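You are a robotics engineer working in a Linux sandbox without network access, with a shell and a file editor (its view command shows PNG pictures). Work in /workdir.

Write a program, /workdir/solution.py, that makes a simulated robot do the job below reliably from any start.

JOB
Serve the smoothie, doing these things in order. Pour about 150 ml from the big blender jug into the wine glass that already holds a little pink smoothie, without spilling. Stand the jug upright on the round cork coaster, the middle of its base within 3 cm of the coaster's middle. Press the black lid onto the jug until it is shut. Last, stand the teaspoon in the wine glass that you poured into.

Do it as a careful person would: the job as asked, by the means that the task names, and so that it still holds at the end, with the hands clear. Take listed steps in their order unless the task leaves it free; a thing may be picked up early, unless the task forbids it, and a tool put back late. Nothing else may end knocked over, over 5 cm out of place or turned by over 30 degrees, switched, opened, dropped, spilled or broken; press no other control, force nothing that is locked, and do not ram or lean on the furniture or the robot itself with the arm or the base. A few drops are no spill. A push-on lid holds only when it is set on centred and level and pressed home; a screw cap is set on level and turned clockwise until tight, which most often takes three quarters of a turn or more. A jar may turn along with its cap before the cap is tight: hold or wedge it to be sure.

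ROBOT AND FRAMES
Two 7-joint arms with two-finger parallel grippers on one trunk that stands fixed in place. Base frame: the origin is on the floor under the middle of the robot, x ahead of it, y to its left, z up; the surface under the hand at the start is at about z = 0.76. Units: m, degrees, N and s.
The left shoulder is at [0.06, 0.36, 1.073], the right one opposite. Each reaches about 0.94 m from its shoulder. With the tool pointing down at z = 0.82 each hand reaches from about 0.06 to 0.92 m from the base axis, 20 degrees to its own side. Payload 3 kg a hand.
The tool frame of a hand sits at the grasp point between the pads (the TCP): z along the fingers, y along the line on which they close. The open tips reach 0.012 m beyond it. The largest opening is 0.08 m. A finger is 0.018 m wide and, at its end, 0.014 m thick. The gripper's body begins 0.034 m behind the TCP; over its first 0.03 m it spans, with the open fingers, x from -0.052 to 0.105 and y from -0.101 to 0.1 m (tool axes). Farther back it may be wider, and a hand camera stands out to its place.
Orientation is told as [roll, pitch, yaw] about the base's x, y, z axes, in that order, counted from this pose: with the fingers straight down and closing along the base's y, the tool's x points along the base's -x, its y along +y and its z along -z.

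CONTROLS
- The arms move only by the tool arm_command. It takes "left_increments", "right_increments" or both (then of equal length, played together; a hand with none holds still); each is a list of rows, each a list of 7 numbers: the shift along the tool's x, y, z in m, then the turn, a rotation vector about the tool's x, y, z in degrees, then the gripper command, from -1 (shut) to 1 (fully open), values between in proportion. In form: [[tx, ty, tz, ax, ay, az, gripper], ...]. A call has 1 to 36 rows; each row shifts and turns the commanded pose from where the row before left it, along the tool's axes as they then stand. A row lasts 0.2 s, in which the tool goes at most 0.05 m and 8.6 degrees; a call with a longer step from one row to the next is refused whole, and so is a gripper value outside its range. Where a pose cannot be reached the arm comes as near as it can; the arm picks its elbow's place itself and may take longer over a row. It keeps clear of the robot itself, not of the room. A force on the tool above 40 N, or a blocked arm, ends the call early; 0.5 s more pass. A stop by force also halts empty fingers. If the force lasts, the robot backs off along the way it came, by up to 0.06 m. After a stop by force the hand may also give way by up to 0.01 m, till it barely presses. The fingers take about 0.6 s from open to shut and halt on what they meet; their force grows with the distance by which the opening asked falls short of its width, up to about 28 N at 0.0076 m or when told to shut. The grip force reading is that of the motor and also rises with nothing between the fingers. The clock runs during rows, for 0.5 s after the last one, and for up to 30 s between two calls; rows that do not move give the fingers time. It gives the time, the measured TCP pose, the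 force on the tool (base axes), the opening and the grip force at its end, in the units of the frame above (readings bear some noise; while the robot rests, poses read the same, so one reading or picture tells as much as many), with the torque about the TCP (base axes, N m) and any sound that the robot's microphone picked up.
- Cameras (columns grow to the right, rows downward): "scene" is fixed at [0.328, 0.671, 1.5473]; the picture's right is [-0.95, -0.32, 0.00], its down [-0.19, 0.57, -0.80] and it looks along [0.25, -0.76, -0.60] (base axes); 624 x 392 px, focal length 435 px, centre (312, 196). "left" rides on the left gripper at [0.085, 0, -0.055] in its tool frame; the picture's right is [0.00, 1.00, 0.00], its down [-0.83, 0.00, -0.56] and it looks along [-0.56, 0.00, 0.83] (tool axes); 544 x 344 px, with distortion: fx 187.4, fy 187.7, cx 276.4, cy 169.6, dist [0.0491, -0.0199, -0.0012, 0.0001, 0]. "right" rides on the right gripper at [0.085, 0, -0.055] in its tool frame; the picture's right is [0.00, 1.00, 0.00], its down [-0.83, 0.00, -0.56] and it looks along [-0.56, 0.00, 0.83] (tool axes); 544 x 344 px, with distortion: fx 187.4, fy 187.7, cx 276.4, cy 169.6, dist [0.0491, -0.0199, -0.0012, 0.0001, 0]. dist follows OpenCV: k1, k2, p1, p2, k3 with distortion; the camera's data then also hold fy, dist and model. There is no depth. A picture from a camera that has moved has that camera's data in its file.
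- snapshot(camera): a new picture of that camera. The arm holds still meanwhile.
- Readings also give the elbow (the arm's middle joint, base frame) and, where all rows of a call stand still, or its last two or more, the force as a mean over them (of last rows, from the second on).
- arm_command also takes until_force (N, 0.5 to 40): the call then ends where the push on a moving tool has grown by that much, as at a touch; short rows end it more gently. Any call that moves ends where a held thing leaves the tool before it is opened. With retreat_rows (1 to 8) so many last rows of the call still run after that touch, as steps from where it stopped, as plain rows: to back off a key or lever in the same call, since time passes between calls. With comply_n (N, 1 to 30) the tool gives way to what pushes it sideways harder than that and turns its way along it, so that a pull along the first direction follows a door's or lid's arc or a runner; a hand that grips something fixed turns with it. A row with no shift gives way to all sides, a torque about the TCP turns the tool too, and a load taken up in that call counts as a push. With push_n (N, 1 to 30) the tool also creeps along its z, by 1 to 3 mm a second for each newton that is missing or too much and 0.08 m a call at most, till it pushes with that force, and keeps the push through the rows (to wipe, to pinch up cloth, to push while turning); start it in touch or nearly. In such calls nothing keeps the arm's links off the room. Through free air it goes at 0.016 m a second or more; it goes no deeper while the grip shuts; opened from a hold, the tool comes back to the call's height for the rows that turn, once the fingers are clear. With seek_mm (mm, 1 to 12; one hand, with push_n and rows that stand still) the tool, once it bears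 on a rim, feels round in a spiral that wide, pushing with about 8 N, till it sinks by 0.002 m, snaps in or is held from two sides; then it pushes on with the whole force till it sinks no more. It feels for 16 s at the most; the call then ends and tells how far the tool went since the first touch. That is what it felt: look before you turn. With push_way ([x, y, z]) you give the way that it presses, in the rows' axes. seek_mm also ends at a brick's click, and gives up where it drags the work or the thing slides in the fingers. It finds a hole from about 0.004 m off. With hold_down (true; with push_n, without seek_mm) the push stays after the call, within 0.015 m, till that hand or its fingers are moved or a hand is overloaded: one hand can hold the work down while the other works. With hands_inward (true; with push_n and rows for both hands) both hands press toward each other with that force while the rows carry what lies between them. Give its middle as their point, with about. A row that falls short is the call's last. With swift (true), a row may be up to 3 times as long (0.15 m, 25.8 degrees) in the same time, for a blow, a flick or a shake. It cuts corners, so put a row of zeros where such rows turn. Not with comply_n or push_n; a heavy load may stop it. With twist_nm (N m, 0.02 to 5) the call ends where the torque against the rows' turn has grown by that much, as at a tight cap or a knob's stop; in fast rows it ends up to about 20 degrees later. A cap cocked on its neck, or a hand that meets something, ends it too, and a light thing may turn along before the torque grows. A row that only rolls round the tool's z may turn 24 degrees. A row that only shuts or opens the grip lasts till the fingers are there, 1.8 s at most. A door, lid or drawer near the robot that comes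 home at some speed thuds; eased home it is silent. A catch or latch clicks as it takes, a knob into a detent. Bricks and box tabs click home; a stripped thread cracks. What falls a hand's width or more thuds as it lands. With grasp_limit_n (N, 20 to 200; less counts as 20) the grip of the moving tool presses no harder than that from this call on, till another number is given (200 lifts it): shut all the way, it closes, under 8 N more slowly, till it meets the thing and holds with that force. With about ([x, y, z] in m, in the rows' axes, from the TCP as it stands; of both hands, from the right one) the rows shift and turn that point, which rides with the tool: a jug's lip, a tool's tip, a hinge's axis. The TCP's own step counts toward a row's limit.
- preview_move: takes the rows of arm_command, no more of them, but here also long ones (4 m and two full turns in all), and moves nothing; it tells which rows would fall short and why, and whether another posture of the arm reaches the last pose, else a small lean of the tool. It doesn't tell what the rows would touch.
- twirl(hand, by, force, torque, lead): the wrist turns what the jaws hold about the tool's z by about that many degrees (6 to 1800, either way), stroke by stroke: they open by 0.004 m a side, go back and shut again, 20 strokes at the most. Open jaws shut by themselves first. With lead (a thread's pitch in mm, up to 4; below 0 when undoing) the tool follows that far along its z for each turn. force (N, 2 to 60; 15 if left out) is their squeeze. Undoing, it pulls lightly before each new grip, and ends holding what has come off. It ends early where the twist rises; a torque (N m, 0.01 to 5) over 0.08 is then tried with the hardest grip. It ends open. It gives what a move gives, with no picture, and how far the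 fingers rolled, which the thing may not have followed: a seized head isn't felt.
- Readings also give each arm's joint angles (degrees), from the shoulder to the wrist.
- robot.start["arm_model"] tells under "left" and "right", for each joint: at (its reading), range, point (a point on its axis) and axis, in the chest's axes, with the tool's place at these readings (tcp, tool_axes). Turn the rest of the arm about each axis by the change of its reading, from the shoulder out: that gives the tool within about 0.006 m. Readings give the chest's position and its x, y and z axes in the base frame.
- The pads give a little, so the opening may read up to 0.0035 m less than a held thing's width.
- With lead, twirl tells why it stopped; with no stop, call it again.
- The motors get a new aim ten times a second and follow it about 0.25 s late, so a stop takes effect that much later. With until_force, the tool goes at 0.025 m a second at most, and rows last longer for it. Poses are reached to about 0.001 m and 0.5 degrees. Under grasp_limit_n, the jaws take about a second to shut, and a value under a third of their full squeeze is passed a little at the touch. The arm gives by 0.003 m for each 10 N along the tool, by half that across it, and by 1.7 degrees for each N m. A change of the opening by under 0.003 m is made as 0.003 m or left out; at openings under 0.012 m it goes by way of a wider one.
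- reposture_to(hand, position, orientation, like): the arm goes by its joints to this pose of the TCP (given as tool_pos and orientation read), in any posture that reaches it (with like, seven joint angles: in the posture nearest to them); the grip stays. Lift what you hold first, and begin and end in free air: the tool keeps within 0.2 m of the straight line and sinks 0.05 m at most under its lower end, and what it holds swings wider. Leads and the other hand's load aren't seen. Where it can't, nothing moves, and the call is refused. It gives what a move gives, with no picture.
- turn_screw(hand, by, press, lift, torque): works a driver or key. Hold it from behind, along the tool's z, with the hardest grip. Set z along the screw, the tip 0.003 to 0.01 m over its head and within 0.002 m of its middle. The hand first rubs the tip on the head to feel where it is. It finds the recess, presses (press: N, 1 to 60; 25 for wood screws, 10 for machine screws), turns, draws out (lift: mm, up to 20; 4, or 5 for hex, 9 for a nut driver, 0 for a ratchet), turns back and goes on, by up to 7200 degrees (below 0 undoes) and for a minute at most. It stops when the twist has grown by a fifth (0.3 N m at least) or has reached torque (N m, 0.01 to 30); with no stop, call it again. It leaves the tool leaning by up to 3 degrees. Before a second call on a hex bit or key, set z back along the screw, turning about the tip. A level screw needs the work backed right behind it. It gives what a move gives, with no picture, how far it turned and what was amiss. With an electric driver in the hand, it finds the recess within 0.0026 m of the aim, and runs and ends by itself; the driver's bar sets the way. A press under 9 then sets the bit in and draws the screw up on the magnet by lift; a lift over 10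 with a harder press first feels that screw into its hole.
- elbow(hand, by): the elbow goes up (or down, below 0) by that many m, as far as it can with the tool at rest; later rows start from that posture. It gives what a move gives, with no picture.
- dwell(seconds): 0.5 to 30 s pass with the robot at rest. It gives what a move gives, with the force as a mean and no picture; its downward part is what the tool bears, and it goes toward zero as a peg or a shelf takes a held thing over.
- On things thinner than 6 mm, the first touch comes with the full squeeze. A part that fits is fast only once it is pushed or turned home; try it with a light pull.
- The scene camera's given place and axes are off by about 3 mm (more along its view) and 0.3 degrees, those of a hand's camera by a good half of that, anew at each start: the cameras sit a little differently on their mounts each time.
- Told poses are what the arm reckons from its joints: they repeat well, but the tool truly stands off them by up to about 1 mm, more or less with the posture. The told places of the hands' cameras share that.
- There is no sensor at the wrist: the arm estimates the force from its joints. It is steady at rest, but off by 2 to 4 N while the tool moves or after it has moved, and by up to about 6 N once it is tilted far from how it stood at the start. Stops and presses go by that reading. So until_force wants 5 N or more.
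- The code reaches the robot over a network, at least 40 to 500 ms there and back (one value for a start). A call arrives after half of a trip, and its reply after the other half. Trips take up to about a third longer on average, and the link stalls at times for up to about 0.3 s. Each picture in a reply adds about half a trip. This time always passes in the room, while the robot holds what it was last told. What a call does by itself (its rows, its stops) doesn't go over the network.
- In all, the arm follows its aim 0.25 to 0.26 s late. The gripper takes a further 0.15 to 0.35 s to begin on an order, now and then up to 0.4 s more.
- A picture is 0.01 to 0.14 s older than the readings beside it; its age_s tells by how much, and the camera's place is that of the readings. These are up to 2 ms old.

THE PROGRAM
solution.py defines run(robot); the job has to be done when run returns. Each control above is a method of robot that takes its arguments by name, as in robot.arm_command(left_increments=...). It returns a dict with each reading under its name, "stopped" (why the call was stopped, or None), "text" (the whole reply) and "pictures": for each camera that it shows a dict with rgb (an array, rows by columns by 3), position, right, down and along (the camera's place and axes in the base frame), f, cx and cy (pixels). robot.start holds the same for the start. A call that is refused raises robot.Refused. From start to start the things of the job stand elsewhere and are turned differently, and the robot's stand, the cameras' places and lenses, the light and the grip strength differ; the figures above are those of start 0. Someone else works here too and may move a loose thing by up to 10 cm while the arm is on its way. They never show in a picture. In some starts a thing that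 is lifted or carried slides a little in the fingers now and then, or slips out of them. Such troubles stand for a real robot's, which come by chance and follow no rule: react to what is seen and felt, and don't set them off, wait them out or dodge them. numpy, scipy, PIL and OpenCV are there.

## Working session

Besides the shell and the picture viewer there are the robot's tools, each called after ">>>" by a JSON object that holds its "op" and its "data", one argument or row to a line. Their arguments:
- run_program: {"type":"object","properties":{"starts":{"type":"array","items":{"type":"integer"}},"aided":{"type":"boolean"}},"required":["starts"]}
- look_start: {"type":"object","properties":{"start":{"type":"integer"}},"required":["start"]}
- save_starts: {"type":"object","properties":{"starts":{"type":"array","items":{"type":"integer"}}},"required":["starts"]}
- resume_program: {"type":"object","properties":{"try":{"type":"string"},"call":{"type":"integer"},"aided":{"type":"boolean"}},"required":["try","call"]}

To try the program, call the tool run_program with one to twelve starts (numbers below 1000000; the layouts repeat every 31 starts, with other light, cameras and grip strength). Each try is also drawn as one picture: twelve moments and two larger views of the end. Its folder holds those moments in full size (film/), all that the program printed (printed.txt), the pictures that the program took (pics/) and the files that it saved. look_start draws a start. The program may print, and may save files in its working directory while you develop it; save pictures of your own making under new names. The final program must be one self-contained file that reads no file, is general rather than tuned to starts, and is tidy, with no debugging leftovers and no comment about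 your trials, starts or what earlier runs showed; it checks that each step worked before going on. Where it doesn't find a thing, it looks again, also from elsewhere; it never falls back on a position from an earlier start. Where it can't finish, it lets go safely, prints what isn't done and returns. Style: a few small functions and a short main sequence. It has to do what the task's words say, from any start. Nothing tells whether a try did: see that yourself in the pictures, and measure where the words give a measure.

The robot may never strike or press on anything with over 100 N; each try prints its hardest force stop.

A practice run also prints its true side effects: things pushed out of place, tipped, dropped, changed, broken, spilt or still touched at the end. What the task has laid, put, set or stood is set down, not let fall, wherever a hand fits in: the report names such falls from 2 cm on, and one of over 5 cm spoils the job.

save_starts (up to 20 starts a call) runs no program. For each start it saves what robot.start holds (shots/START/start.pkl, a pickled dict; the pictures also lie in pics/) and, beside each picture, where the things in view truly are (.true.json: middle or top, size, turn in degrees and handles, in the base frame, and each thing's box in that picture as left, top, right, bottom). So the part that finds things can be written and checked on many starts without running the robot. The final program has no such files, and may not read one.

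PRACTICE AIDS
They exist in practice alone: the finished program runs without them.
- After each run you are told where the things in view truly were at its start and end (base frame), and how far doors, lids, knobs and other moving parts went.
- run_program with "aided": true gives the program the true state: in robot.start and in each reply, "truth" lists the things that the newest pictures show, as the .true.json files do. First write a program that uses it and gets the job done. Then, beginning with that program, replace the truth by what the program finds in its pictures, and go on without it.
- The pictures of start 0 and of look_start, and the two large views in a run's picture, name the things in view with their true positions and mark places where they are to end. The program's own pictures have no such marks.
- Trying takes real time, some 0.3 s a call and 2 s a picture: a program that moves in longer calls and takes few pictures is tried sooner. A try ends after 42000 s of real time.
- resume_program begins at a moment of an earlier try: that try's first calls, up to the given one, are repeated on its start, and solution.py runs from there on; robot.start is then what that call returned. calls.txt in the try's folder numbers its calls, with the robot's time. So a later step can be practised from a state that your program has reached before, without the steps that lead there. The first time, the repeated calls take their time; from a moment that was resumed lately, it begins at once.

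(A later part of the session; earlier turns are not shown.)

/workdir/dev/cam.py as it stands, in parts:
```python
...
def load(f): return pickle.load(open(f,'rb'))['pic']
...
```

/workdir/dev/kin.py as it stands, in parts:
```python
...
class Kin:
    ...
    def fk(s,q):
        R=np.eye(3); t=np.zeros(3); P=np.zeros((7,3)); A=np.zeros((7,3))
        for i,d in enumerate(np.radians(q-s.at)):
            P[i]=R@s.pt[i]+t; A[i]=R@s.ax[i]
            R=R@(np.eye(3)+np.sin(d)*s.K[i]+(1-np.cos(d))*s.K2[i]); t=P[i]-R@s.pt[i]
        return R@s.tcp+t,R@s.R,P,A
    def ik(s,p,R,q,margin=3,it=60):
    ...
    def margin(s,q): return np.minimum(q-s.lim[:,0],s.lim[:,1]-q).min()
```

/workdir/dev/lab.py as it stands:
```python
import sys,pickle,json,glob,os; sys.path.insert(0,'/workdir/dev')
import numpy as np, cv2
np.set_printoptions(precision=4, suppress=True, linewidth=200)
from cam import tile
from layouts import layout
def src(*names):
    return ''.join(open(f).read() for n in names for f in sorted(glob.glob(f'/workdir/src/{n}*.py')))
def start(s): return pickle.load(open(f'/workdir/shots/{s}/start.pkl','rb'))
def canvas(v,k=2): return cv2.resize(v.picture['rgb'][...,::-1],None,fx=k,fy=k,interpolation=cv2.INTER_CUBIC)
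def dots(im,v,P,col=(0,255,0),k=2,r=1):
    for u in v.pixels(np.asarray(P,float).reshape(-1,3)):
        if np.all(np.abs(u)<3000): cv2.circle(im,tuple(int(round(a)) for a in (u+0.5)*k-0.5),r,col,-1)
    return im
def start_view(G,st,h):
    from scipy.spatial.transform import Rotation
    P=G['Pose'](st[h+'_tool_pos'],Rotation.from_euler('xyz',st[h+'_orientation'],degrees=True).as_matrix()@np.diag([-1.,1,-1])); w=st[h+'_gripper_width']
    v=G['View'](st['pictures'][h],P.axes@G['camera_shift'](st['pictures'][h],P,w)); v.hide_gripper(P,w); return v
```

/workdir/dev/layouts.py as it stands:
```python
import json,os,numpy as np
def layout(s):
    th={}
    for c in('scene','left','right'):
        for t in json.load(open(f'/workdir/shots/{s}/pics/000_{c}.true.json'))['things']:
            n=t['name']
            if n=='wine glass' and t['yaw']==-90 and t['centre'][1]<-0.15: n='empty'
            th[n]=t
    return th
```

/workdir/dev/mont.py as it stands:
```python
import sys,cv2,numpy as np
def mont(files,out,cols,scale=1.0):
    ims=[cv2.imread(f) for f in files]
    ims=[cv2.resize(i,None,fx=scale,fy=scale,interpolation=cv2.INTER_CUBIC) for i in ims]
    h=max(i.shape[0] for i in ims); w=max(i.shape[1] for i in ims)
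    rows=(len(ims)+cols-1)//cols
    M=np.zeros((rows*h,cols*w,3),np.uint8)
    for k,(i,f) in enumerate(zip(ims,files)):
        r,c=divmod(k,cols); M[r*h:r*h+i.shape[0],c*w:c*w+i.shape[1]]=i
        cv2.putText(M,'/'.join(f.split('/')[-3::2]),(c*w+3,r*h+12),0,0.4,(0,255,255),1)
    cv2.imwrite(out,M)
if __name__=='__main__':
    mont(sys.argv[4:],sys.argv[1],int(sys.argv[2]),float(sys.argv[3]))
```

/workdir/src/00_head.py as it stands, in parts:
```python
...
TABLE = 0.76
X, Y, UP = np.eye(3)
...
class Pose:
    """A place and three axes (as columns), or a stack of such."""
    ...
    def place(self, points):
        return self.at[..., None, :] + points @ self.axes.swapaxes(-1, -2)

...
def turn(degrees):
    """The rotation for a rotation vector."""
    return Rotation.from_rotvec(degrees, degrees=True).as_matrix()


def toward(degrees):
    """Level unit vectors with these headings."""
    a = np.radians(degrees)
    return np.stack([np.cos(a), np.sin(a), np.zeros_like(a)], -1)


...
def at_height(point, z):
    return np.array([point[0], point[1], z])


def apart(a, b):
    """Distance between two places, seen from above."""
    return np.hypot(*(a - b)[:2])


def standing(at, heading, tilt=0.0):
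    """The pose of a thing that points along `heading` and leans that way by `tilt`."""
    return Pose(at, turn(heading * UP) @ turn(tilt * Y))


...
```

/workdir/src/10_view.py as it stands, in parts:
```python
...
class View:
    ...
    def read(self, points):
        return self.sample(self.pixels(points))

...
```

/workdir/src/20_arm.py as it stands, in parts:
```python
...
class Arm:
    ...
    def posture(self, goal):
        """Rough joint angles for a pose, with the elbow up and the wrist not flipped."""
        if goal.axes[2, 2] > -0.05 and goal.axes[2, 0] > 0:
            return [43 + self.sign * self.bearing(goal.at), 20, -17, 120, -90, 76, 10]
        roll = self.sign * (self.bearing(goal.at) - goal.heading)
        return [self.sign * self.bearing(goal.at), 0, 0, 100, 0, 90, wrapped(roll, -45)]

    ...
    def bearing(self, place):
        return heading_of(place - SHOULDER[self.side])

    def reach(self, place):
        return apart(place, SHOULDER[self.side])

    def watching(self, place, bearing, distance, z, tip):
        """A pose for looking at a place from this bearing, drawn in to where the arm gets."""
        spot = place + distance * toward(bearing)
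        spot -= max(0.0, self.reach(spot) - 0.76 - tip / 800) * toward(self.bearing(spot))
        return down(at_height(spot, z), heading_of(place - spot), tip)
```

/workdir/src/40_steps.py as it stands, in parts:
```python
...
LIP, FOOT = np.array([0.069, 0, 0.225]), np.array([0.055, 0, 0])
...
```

View /workdir/v/a.png

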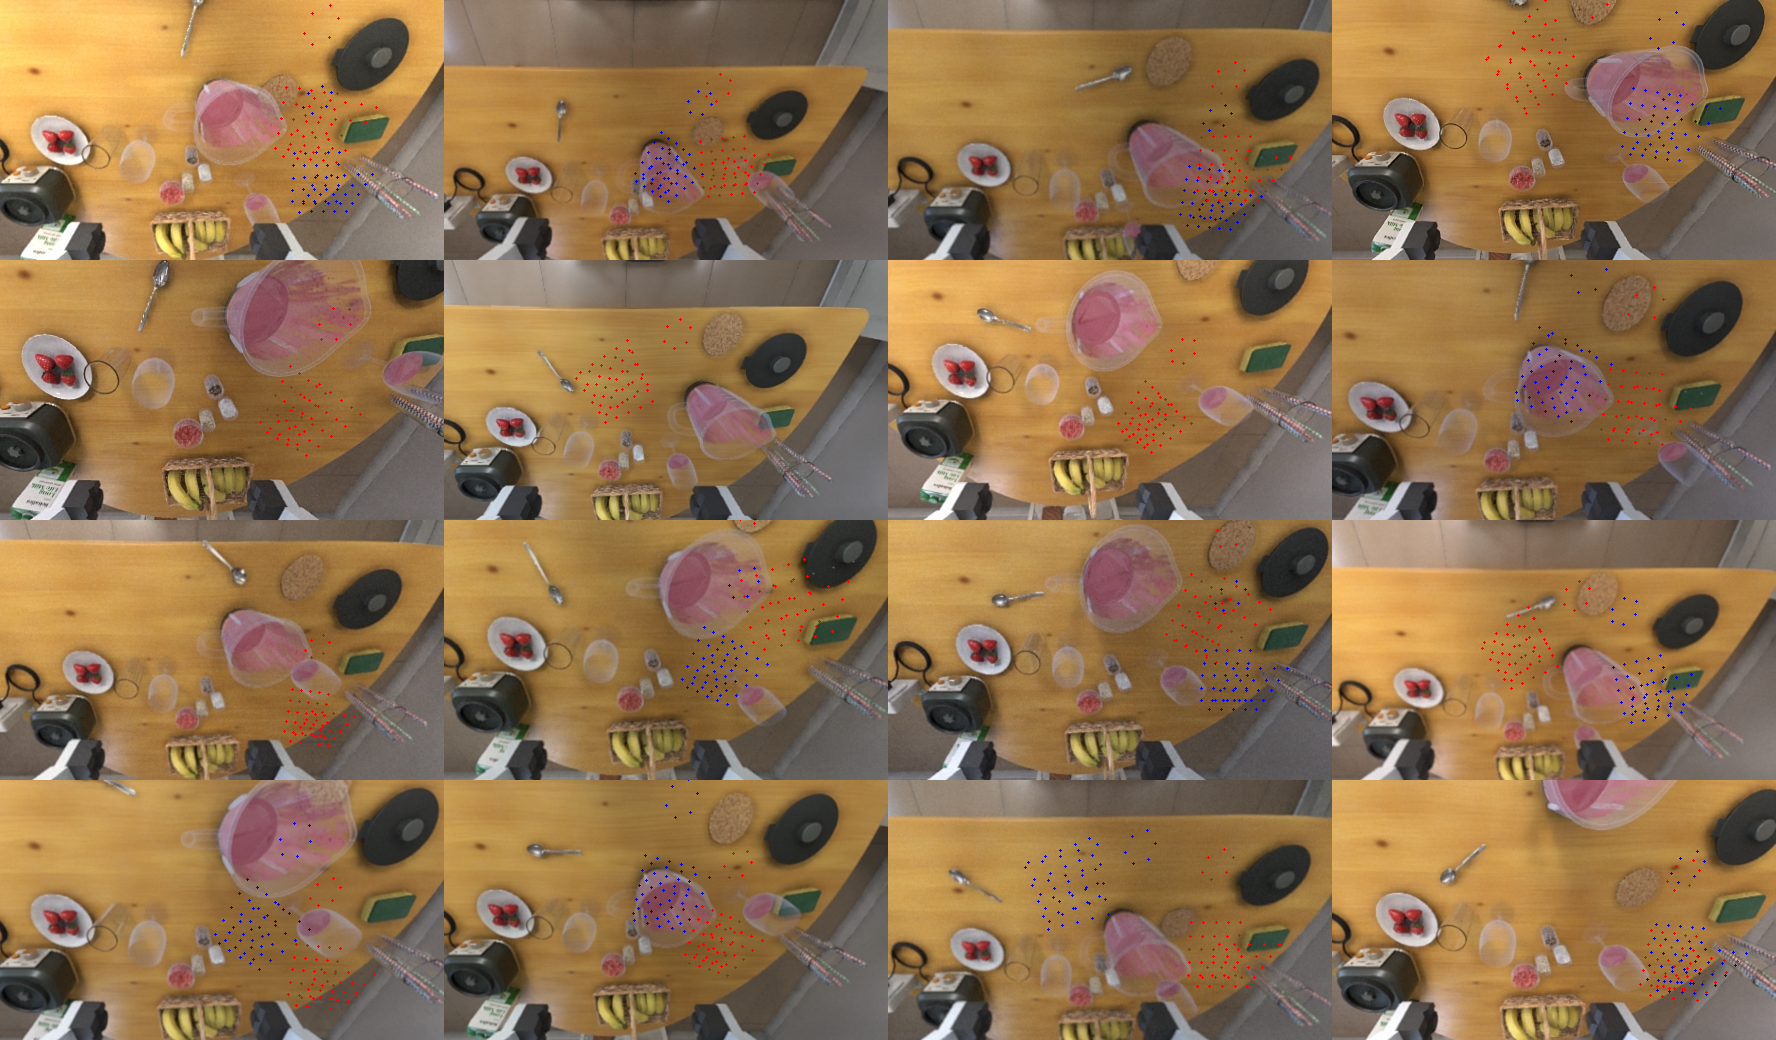

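```bash
cd /workdir && grep POUR runs/021_start0/printed.txt | cut -c1-170; cd dev; cat > p6.py <<'EOF'
from lab import *
G={}; exec(src('00','10','20','30'),G); globals().update(G)
from kin import Kin
st=start(0); KL=Kin(st,'left'); KR=Kin(st,'right')
PINCH=Pose([-0.119, 0.003, 0.145], turn(-18 * UP) @ turn(-5 * Y) @ np.c_[UP, X, Y]); LIP=np.array([0.069,0,0.225])
def spheres(K,q):
    p,R,P,A=K.fk(q); W=p-R[:,2]*0.207
    t=np.linalg.lstsq(np.c_[A[4],-A[5]],P[5]-P[4],rcond=None)[0]; C=P[4]+t[0]*A[4]
    S=[(*(P[3]+(C-P[3])*a),0.07) for a in np.linspace(0,1,6)]+[(*W,0.055),(*(p-R[:,2]*0.14),0.05)]
    S+=[(*(p+R@[0,yy,-0.07]),0.035) for yy in(-0.07,0,0.07)]+[(*(p+R@[0.085,0,-0.06]),0.03),(*(p+R@[0,0.04,-0.01]),0.02),(*(p+R@[0,-0.04,-0.01]),0.02)]
    return np.array(S)
def gap(a,b): return (np.linalg.norm(a[:,None,:3]-b[None,:,:3],axis=2)-a[:,None,3]-b[None,:,3]).min()
def tipped(g,h,t,up=0):
    axes=standing(g,h,t).axes; return Pose(g+(0.222+up)*UP-0.012*toward(h)-axes@LIP,axes)
L=Arm.__new__(Arm); L.side='left'; L.sign=-1; R=Arm.__new__(Arm); R.side='right'; R.sign=1
for s in range(31):
    g=at_height(layout(s)['wine glass']['centre'],TABLE); b=L.bearing(g); r=L.reach(g)
    h=b+np.interp(r,[0.65,0.85,0.96],[5,-10,-28]); q=np.array([43-b,20,-17,120,-90,76,-80.]); out=[]
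    W=R.watching(g,h-62,0.16,1.13,50); qr=KR.ik(W.at,W.axes,R.posture(W))
    for t,up in((60,0.12),(60,0.01),(85,0)):
        P=tipped(g,h,t,up)@PINCH; q2=KL.ik(P.at,P.axes,q,margin=1)
        if q2 is None: out.append('--'); continue
        q=q2; J=tipped(g,h,t,up); js=np.c_[J.place(np.array([[0,0,0.2],[0,0,0.1]])),[0.08,0.065]]
        out.append('m %2.0f gap %s'%(KL.margin(q),None if qr is None else '%.3f %.3f'%(gap(spheres(KL,q),spheres(KR,qr)),gap(js,spheres(KR,qr)))))
    print(s,'r %.2f h %.0f'%(r,h),out,q.round(0),None if qr is None else qr.round(0),'dist %.2f'%apart(W.at,g))
EOF
python3 p6.py
```

```text
POUR start level 0.1183 [0.8439 0.0385 0.76  ] 0.4112175
POUR cmd 59.5 true 59.9  0 ml at 83.1, -1 ml at 83.1 lip [-0.0128  0.0122  0.2428] [ -2.6  -1.  -16.4]
POUR cmd 61.0 true 61.1  -0 ml at 85.3, -0 ml at 85.3 lip [-0.0111  0.0087  0.2299] [ -1.9   0.9 -15.2]
POUR cmd 62.5 true 62.0  0 ml at 87.3, 0 ml at 87.3 lip [-0.0068  0.008   0.2205] [ -2.1   1.3 -16.5]
POUR cmd 64.0 true 64.0  -1 ml at 89.2, 0 ml at 89.2 lip [-0.0111  0.0063  0.2204] [ -2.   -0.3 -16.2]
POUR cmd 65.5 true 65.2  0 ml at 91.0, -1 ml at 91.0 lip [-0.0063  0.0097  0.2205] [ -3.9   0.9 -17.3]
POUR cmd 67.0 true 67.0  -1 ml at 93.0, -0 ml at 93.0 lip [-0.0098  0.0069  0.2199] [ -2.7   0.7 -17.7]
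POUR cmd 68.5 true 68.8  -0 ml at 95.0, -0 ml at 95.0 lip [-0.0098  0.0084  0.2194] [ -4.    2.5 -15.7]
POUR cmd 70.0 true 69.3  0 ml at 96.7, -1 ml at 96.7 lip [-0.0071  0.0077  0.2213] [ -2.5   0.1 -16.1]
POUR cmd 71.5 true 71.1  4 ml at 98.6, 25 ml at 98.6 lip [-0.0088  0.0064  0.2209] [ -0.8   1.7 -15.9]
POUR cmd 72.5 true 73.1  49 ml at 100.3, 65 ml at 100.3 lip [-0.0109  0.0071  0.219 ] [ -3.9   1.6 -17.2]
POUR cmd 73.5 true 72.9  95 ml at 102.4, 103 ml at 102.4 lip [-0.0085  0.0064  0.2215] [ -2.5   1.6 -16.3]
POUR cmd 74.5 true 74.9  118 ml at 104.3, 129 ml at 104.3 lip [-0.0077  0.0106  0.2187] [ -2.9   0.4 -15. ]
POUR cmd 75.5 true 75.2  143 ml at 106.0, 151 ml at 106.0 lip [-0.0098  0.0067  0.2211] [ -3.5   1.6 -15.8]
POUR end 163 ml
0 r 0.85 h -32 ['m 78 gap 0.157 0.101', 'm 72 gap 0.150 0.123', 'm 54 gap 0.073 0.107'] [  50.   36.  -21.   73.  -61.   80. -155.] [  6.  47.   2.  51.  49.  76. -88.] dist 0.16
1 r 0.68 h -2 ['m 57 gap 0.088 0.107', 'm 50 gap 0.061 0.128', 'm 69 gap -0.001 0.122'] [  43.   14.  -21.  103.  -61.   97. -140.] [ 25.  40.   4.  64.  48.  58. -81.] dist 0.20
2 r 0.95 h -50 ['m 69 gap 0.156 0.107', 'm 64 gap 0.146 0.128', 'm 39 gap 0.063 0.114'] [  38.   53.  -19.   47.  -59.   61. -170.] [  4.  38.   5.  68.  48.  53. -79.] dist 0.17
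3 r 0.82 h -23 ['m 74 gap 0.130 0.108', 'm 67 gap 0.104 0.129', 'm 57 gap 0.028 0.119'] [  45.   32.  -21.   80.  -62.   82. -152.] [ 14.  41.   4.  62.  48.  60. -82.] dist 0.18
4 r 0.62 h -6 ['m 49 gap None', 'm 42 gap None', 'm 61 gap None'] [  53.    5.  -20.  113.  -60.  102. -135.] None dist 0.16
5 r 0.81 h -29 ['m 72 gap 0.148 0.101', 'm 66 gap 0.150 0.123', 'm 58 gap 0.073 0.107'] [  53.   30.  -21.   82.  -62.   83. -151.] [  8.  42.   2.  59.  50.  75. -92.] dist 0.16
6 r 0.70 h -16 ['m 59 gap 0.132 0.101', 'm 52 gap 0.144 0.123', 'm 67 gap 0.073 0.107'] [  55.   17.  -21.  100.  -61.   94. -142.] [ 15.  46.   1.  51.  50.  82. -93.] dist 0.16
7 r 0.77 h -12 ['m 67 gap 0.092 0.120', 'm 60 gap 0.059 0.141', 'm 62 gap 0.005 0.136'] [  41.   25.  -21.   89.  -62.   87. -147.] [ 21.  37.   5.  70.  48.  50. -77.] dist 0.21
8 r 0.68 h -21 ['m 57 gap 0.126 0.101', 'm 50 gap 0.150 0.123', 'm 69 gap 0.073 0.107'] [  63.   14.  -21.  103.  -61.   97. -140.] [  14.   23.   -2.   87.   54.   73. -102.] dist 0.16
9 r 0.76 h -14 ['m 65 gap 0.116 0.107', 'm 59 gap 0.090 0.129', 'm 63 gap 0.018 0.120'] [  45.   23.  -21.   91.  -62.   88. -146.] [ 18.  41.   4.  62.  48.  60. -82.] dist 0.19
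10 r 0.81 h -34 ['m 72 gap 0.143 0.101', 'm 65 gap 0.150 0.123', 'm 58 gap 0.073 0.107'] [  58.   30.  -21.   82.  -62.   84. -151.] [  5.  26.  -0.  83.  53.  70. -98.] dist 0.16
11 r 0.84 h -26 ['m 76 gap 0.138 0.106', 'm 70 gap 0.118 0.127', 'm 55 gap 0.039 0.115'] [  46.   34.  -21.   76.  -62.   81. -154.] [ 11.  43.   3.  58.  48.  64. -83.] dist 0.18
12 r 0.66 h -21 ['m 55 gap 0.124 0.101', 'm 48 gap 0.150 0.123', 'm 68 gap 0.073 0.107'] [  66.   11.  -20.  106.  -60.  100. -138.] [  16.   16.   -3.   97.   54.   72. -105.] dist 0.16
13 r 0.64 h -10 ['m 53 gap 0.124 0.101', 'm 45 gap 0.137 0.123', 'm 65 gap 0.073 0.107'] [  56.    9.  -20.  109.  -60.  101. -136.] [ 20.  45.   1.  53.  50.  83. -95.] dist 0.16
14 r 0.80 h -27 ['m 71 gap 0.151 0.101', 'm 65 gap 0.150 0.123', 'm 59 gap 0.073 0.107'] [  51.   29.  -21.   83.  -62.   84. -150.] [  9.  49.   2.  46.  49.  79. -88.] dist 0.16
15 r 0.78 h -33 ['m 68 gap 0.138 0.101', 'm 61 gap 0.150 0.123', 'm 61 gap 0.073 0.107'] [  62.   26.  -21.   88.  -62.   87. -148.] [   7.   19.   -2.   93.   55.   69. -102.] dist 0.16
16 r 0.65 h -12 ['m 55 gap 0.122 0.101', 'm 48 gap 0.140 0.123', 'm 68 gap 0.073 0.107'] [  57.   11.  -20.  106.  -60.  100. -137.] [ 18.  40.   0.  61.  50.  81. -97.] dist 0.16
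17 r 0.83 h -21 ['m 75 gap 0.108 0.120', 'm 69 gap 0.078 0.140', 'm 56 gap 0.015 0.134'] [  41.   33.  -21.   77.  -62.   81. -153.] [ 15.  37.   5.  69.  48.  51. -77.] dist 0.21
18 r 0.81 h -33 ['m 73 gap 0.145 0.101', 'm 66 gap 0.150 0.123', 'm 58 gap 0.073 0.107'] [  55.   31.  -21.   81.  -62.   83. -151.] [  6.  32.   1.  75.  52.  71. -96.] dist 0.16
19 r 0.83 h -27 ['m 76 gap 0.146 0.103', 'm 70 gap 0.135 0.124', 'm 56 gap 0.053 0.111'] [  47.   34.  -21.   77.  -62.   81. -153.] [ 10.  47.   3.  51.  48.  71. -84.] dist 0.17
20 r 0.66 h -1 ['m 55 gap 0.094 0.101', 'm 48 gap 0.076 0.123', 'm 69 gap 0.006 0.116'] [  45.   12.  -20.  105.  -60.   99. -138.] [ 25.  43.   3.  58.  48.  64. -83.] dist 0.19
21 r 0.87 h -20 ['m 80 gap 0.089 0.168', 'm 74 gap 0.054 0.185', 'm 52 gap 0.035 0.184'] [  33.   38.  -21.   70.  -61.   77. -157.] [ 19.  33.   7.  78.  45.  36. -67.] dist 0.27
22 r 0.75 h -17 ['m 64 gap 0.139 0.101', 'm 58 gap 0.136 0.123', 'm 64 gap 0.053 0.109'] [  49.   22.  -21.   93.  -62.   89. -145.] [ 15.  53.   2.  40.  48.  78. -84.] dist 0.17
23 r 0.65 h -6 ['m 55 gap None', 'm 47 gap None', 'm 68 gap None'] [  51.   11.  -20.  106.  -60.  100. -137.] None dist 0.16
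24 r 0.67 h -13 ['m 56 gap 0.125 0.101', 'm 49 gap 0.141 0.123', 'm 70 gap 0.073 0.107'] [  56.   12.  -20.  104.  -60.   99. -139.] [ 17.  42.   1.  58.  50.  81. -96.] dist 0.16
25 r 0.81 h -22 ['m 73 gap 0.128 0.109', 'm 66 gap 0.101 0.130', 'm 58 gap 0.027 0.120'] [  45.   31.  -21.   81.  -62.   83. -151.] [ 14.  41.   4.  62.  48.  60. -81.] dist 0.19
26 r 0.65 h -4 ['m 54 gap None', 'm 47 gap None', 'm 67 gap None'] [  50.   11.  -20.  107.  -60.  100. -137.] None dist 0.17
27 r 0.73 h -33 ['m 62 gap 0.133 0.101', 'm 55 gap 0.150 0.123', 'm 66 gap 0.073 0.107'] [  69.   19.  -21.   96.  -62.   92. -143.] [  10.    7.   -6.  109.   56.   67. -106.] dist 0.16
28 r 0.75 h -20 ['m 65 gap None', 'm 58 gap None', 'm 63 gap None'] [  51.   23.  -21.   92.  -62.   89. -146.] None dist 0.16
29 r 0.79 h -19 ['m 69 gap 0.128 0.104', 'm 62 gap 0.111 0.126', 'm 60 gap 0.033 0.115'] [  46.   27.  -21.   86.  -62.   86. -149.] [ 15.  44.   3.  57.  48.  65. -83.] dist 0.18
30 r 0.68 h -15 ['m 57 gap 0.126 0.101', 'm 50 gap 0.144 0.123', 'm 69 gap 0.073 0.107'] [  57.   14.  -21.  103.  -61.   97. -140.] [ 16.  40.   1.  61.  51.  80. -96.] dist 0.16
```

```bash
cd /workdir/dev && python3 - <<'EOF'
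import json,glob
for s in (7,21):
    seen=set()
    for f in glob.glob(f'../shots/{s}/pics/*.true.json'):
        for t in json.load(open(f))['things']:
            k=(t['name'],tuple(t['centre']))
            if k not in seen and ('straw' in t['name'] or 'wine' in t['name']): seen.add(k); print(s,t['name'],t['centre'],t['size'],t['yaw'],t['tilt'],t['foot_top_z'])
EOF
grep -h "straw" ../runs/023_start3/pics/*.true.json | head -c 100; python3 - <<'EOF'
import pickle
L=pickle.load(open('/workdir/runs/023_start3/log.pkl','rb')); seen=set()
for e in L:
    for t in e['pic']['truth'] or []:
        k=(t['name'],tuple(t['centre']))
        if k not in seen and 'jug' not in t['name']: seen.add(k); print(t['name'],t['centre'],t['size'],t['yaw'],t['tilt'],t['foot_top_z'])
EOF
python3 mont.py ../v/a.png 2 1.5 ../shots/7/pics/000_left.png ../shots/21/pics/000_left.png
```

```text
7 wine glass [0.822, 0.255, 0.86] [0.077, 0.077, 0.2] 18.0 0 [0.76, 0.959]
7 wine glass [0.725, -0.295, 0.86] [0.077, 0.077, 0.2] -90.0 0 [0.76, 0.959]
21 wine glass [0.919, 0.254, 0.86] [0.077, 0.077, 0.2] 26.0 0 [0.76, 0.959]
21 wine glass [0.725, -0.245, 0.86] [0.077, 0.077, 0.2] -90.0 0 [0.76, 0.959]
wine glass [0.851, 0.148, 0.86] [0.077, 0.077, 0.2] 106.0 0 [0.76, 0.959]
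coaster [0.458, -0.027, 0.763] [0.1, 0.1, 0.006] -82.0 0 [0.76, 0.766]
teaspoon [0.453, -0.242, 0.767] [0.14, 0.029, 0.014] 81.0 0 [0.76, 0.774]
wine glass [0.725, -0.245, 0.86] [0.077, 0.077, 0.2] -90.0 0 [0.76, 0.959]
shot glass of chia seeds [0.778, -0.108, 0.798] [0.039, 0.039, 0.077] -90.0 0 [0.76, 0.837]
shot glass of sesame seeds [0.841, -0.063, 0.798] [0.039, 0.039, 0.077] -90.0 0 [0.76, 0.837]
shot glass of hemp seeds [0.878, -0.116, 0.798] [0.039, 0.039, 0.077] -90.0 0 [0.76, 0.837]
tall glass [0.72, -0.345, 0.835] [0.064, 0.062, 0.15] -90.0 0 [0.76, 0.91]
dish of goji berries [0.915, -0.17, 0.797] [0.086, 0.086, 0.074] -90.0 0 [0.76, 0.834]
blender lid [0.528, 0.292, 0.782] [0.162, 0.147, 0.045] -90.0 0 [0.76, 0.805]grep: ../runs/023_start3/pics/*.true.json: No such file or directory
Traceback (most recent call last):
  File "<stdin>", line 6, in <module>
KeyError: 'size'
```

View /workdir/v/a.png

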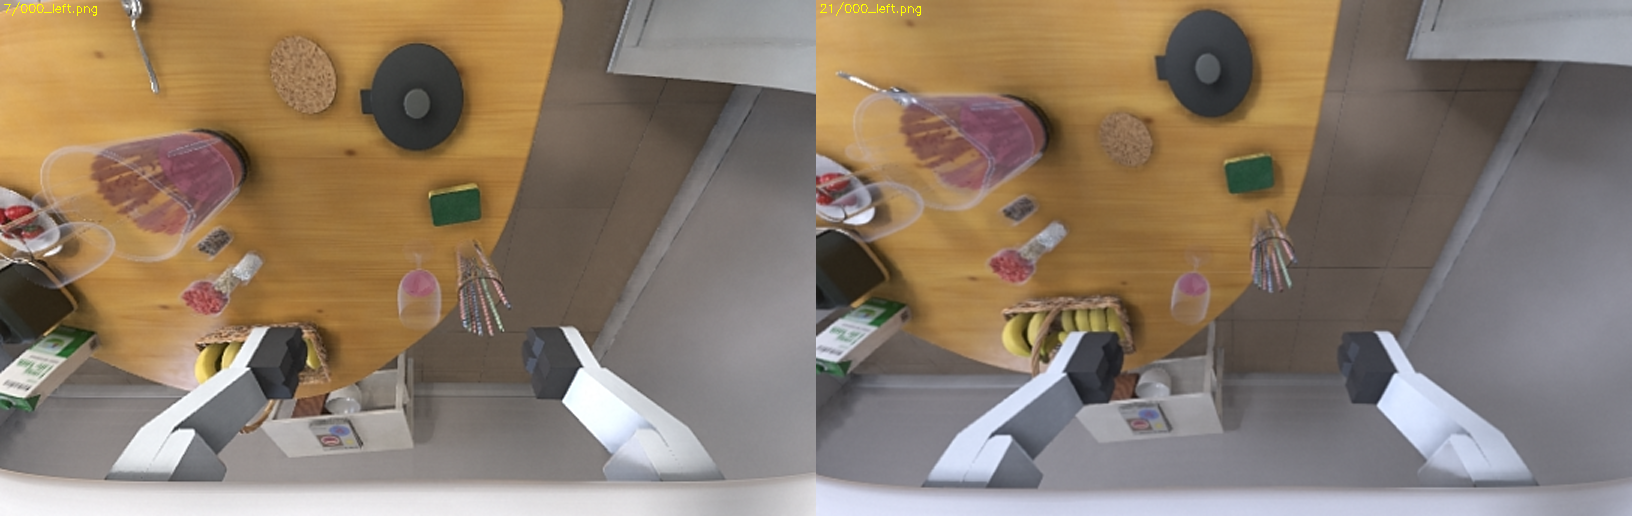

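```bash
cd /workdir/dev && python3 - <<'EOF'
src_=open('p6.py').read().split('for s in range(31):')[0]; exec(src_)
Q={}
for s in range(31):
    g=at_height(layout(s)['wine glass']['centre'],TABLE); b=L.bearing(g); r=L.reach(g)
    h=b+np.interp(r,[0.87,0.96],[-14,-28]); q=np.array([43-b,20,-17,120,-90,76,-80.]); out=[]
    for t,up in((60,0.12),(60,0.01),(82,0)):
        P=tipped(g,h,t,up)@PINCH; q=KL.ik(P.at,P.axes,q,margin=1); J=tipped(g,h,t,up)
        out.append(np.r_[spheres(KL,q),np.c_[J.place(np.array([[0,0,0.2],[0,0,0.1]])),[0.08,0.065]]])
    Q[s]=(g,h,np.concatenate(out))
for off,d,z,tip in ((62,0.16,1.13,50),(62,0.2,1.1,50),(70,0.2,1.08,55),(62,0.22,1.08,55),(70,0.24,1.1,50)):
    res=[]
    for s,(g,h,S) in Q.items():
        W=R.watching(g,h-off,d,z,tip); qr=None
        for q0 in (R.posture(W),[15,40,3,60,48,70,-85]):
            if qr is None: qr=KR.ik(W.at,W.axes,q0)
        res.append((-1 if qr is None else round(gap(S,spheres(KR,qr)),3),s,round(apart(W.at,g),2),round(W.heading-h)))
    print(off,d,z,tip,sorted(res)[:7])
EOF
```

```text
62 0.16 1.13 50 [(np.float64(0.034), 7, np.float64(0.21), 97), (np.float64(0.034), 17, np.float64(0.2), 98), (np.float64(0.035), 21, np.float64(0.27), 82), (np.float64(0.05), 1, np.float64(0.19), 105), (np.float64(0.052), 25, np.float64(0.18), 106), (np.float64(0.053), 3, np.float64(0.18), 107), (np.float64(0.054), 9, np.float64(0.18), 107)]
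62 0.2 1.1 50 [(np.float64(0.078), 21, np.float64(0.29), 88), (np.float64(0.085), 7, np.float64(0.23), 103), (np.float64(0.085), 17, np.float64(0.23), 104), (np.float64(0.101), 1, np.float64(0.21), -249), (np.float64(0.103), 3, np.float64(0.21), 112), (np.float64(0.103), 25, np.float64(0.21), 112), (np.float64(0.105), 9, np.float64(0.21), 112)]
70 0.2 1.08 55 [(np.float64(0.084), 21, np.float64(0.28), 87), (np.float64(0.089), 7, np.float64(0.22), 102), (np.float64(0.09), 17, np.float64(0.22), 103), (np.float64(0.103), 0, np.float64(0.2), 110), (np.float64(0.103), 1, np.float64(0.2), -250), (np.float64(0.103), 2, np.float64(0.2), 110), (np.float64(0.103), 3, np.float64(0.2), 110)]
62 0.22 1.08 55 [(np.float64(0.107), 21, np.float64(0.29), 91), (np.float64(0.12), 7, np.float64(0.24), 107), (np.float64(0.12), 17, np.float64(0.24), 107), (np.float64(0.136), 1, np.float64(0.23), -246), (np.float64(0.138), 25, np.float64(0.22), 115), (np.float64(0.139), 3, np.float64(0.22), 116), (np.float64(0.14), 9, np.float64(0.22), -244)]
70 0.24 1.1 50 [(np.float64(0.1), 21, np.float64(0.3), 91), (np.float64(0.109), 7, np.float64(0.25), 106), (np.float64(0.11), 17, np.float64(0.25), 107), (np.float64(0.117), 0, np.float64(0.24), 110), (np.float64(0.117), 1, np.float64(0.24), -250), (np.float64(0.117), 2, np.float64(0.24), 110), (np.float64(0.117), 3, np.float64(0.24), 110)]
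```

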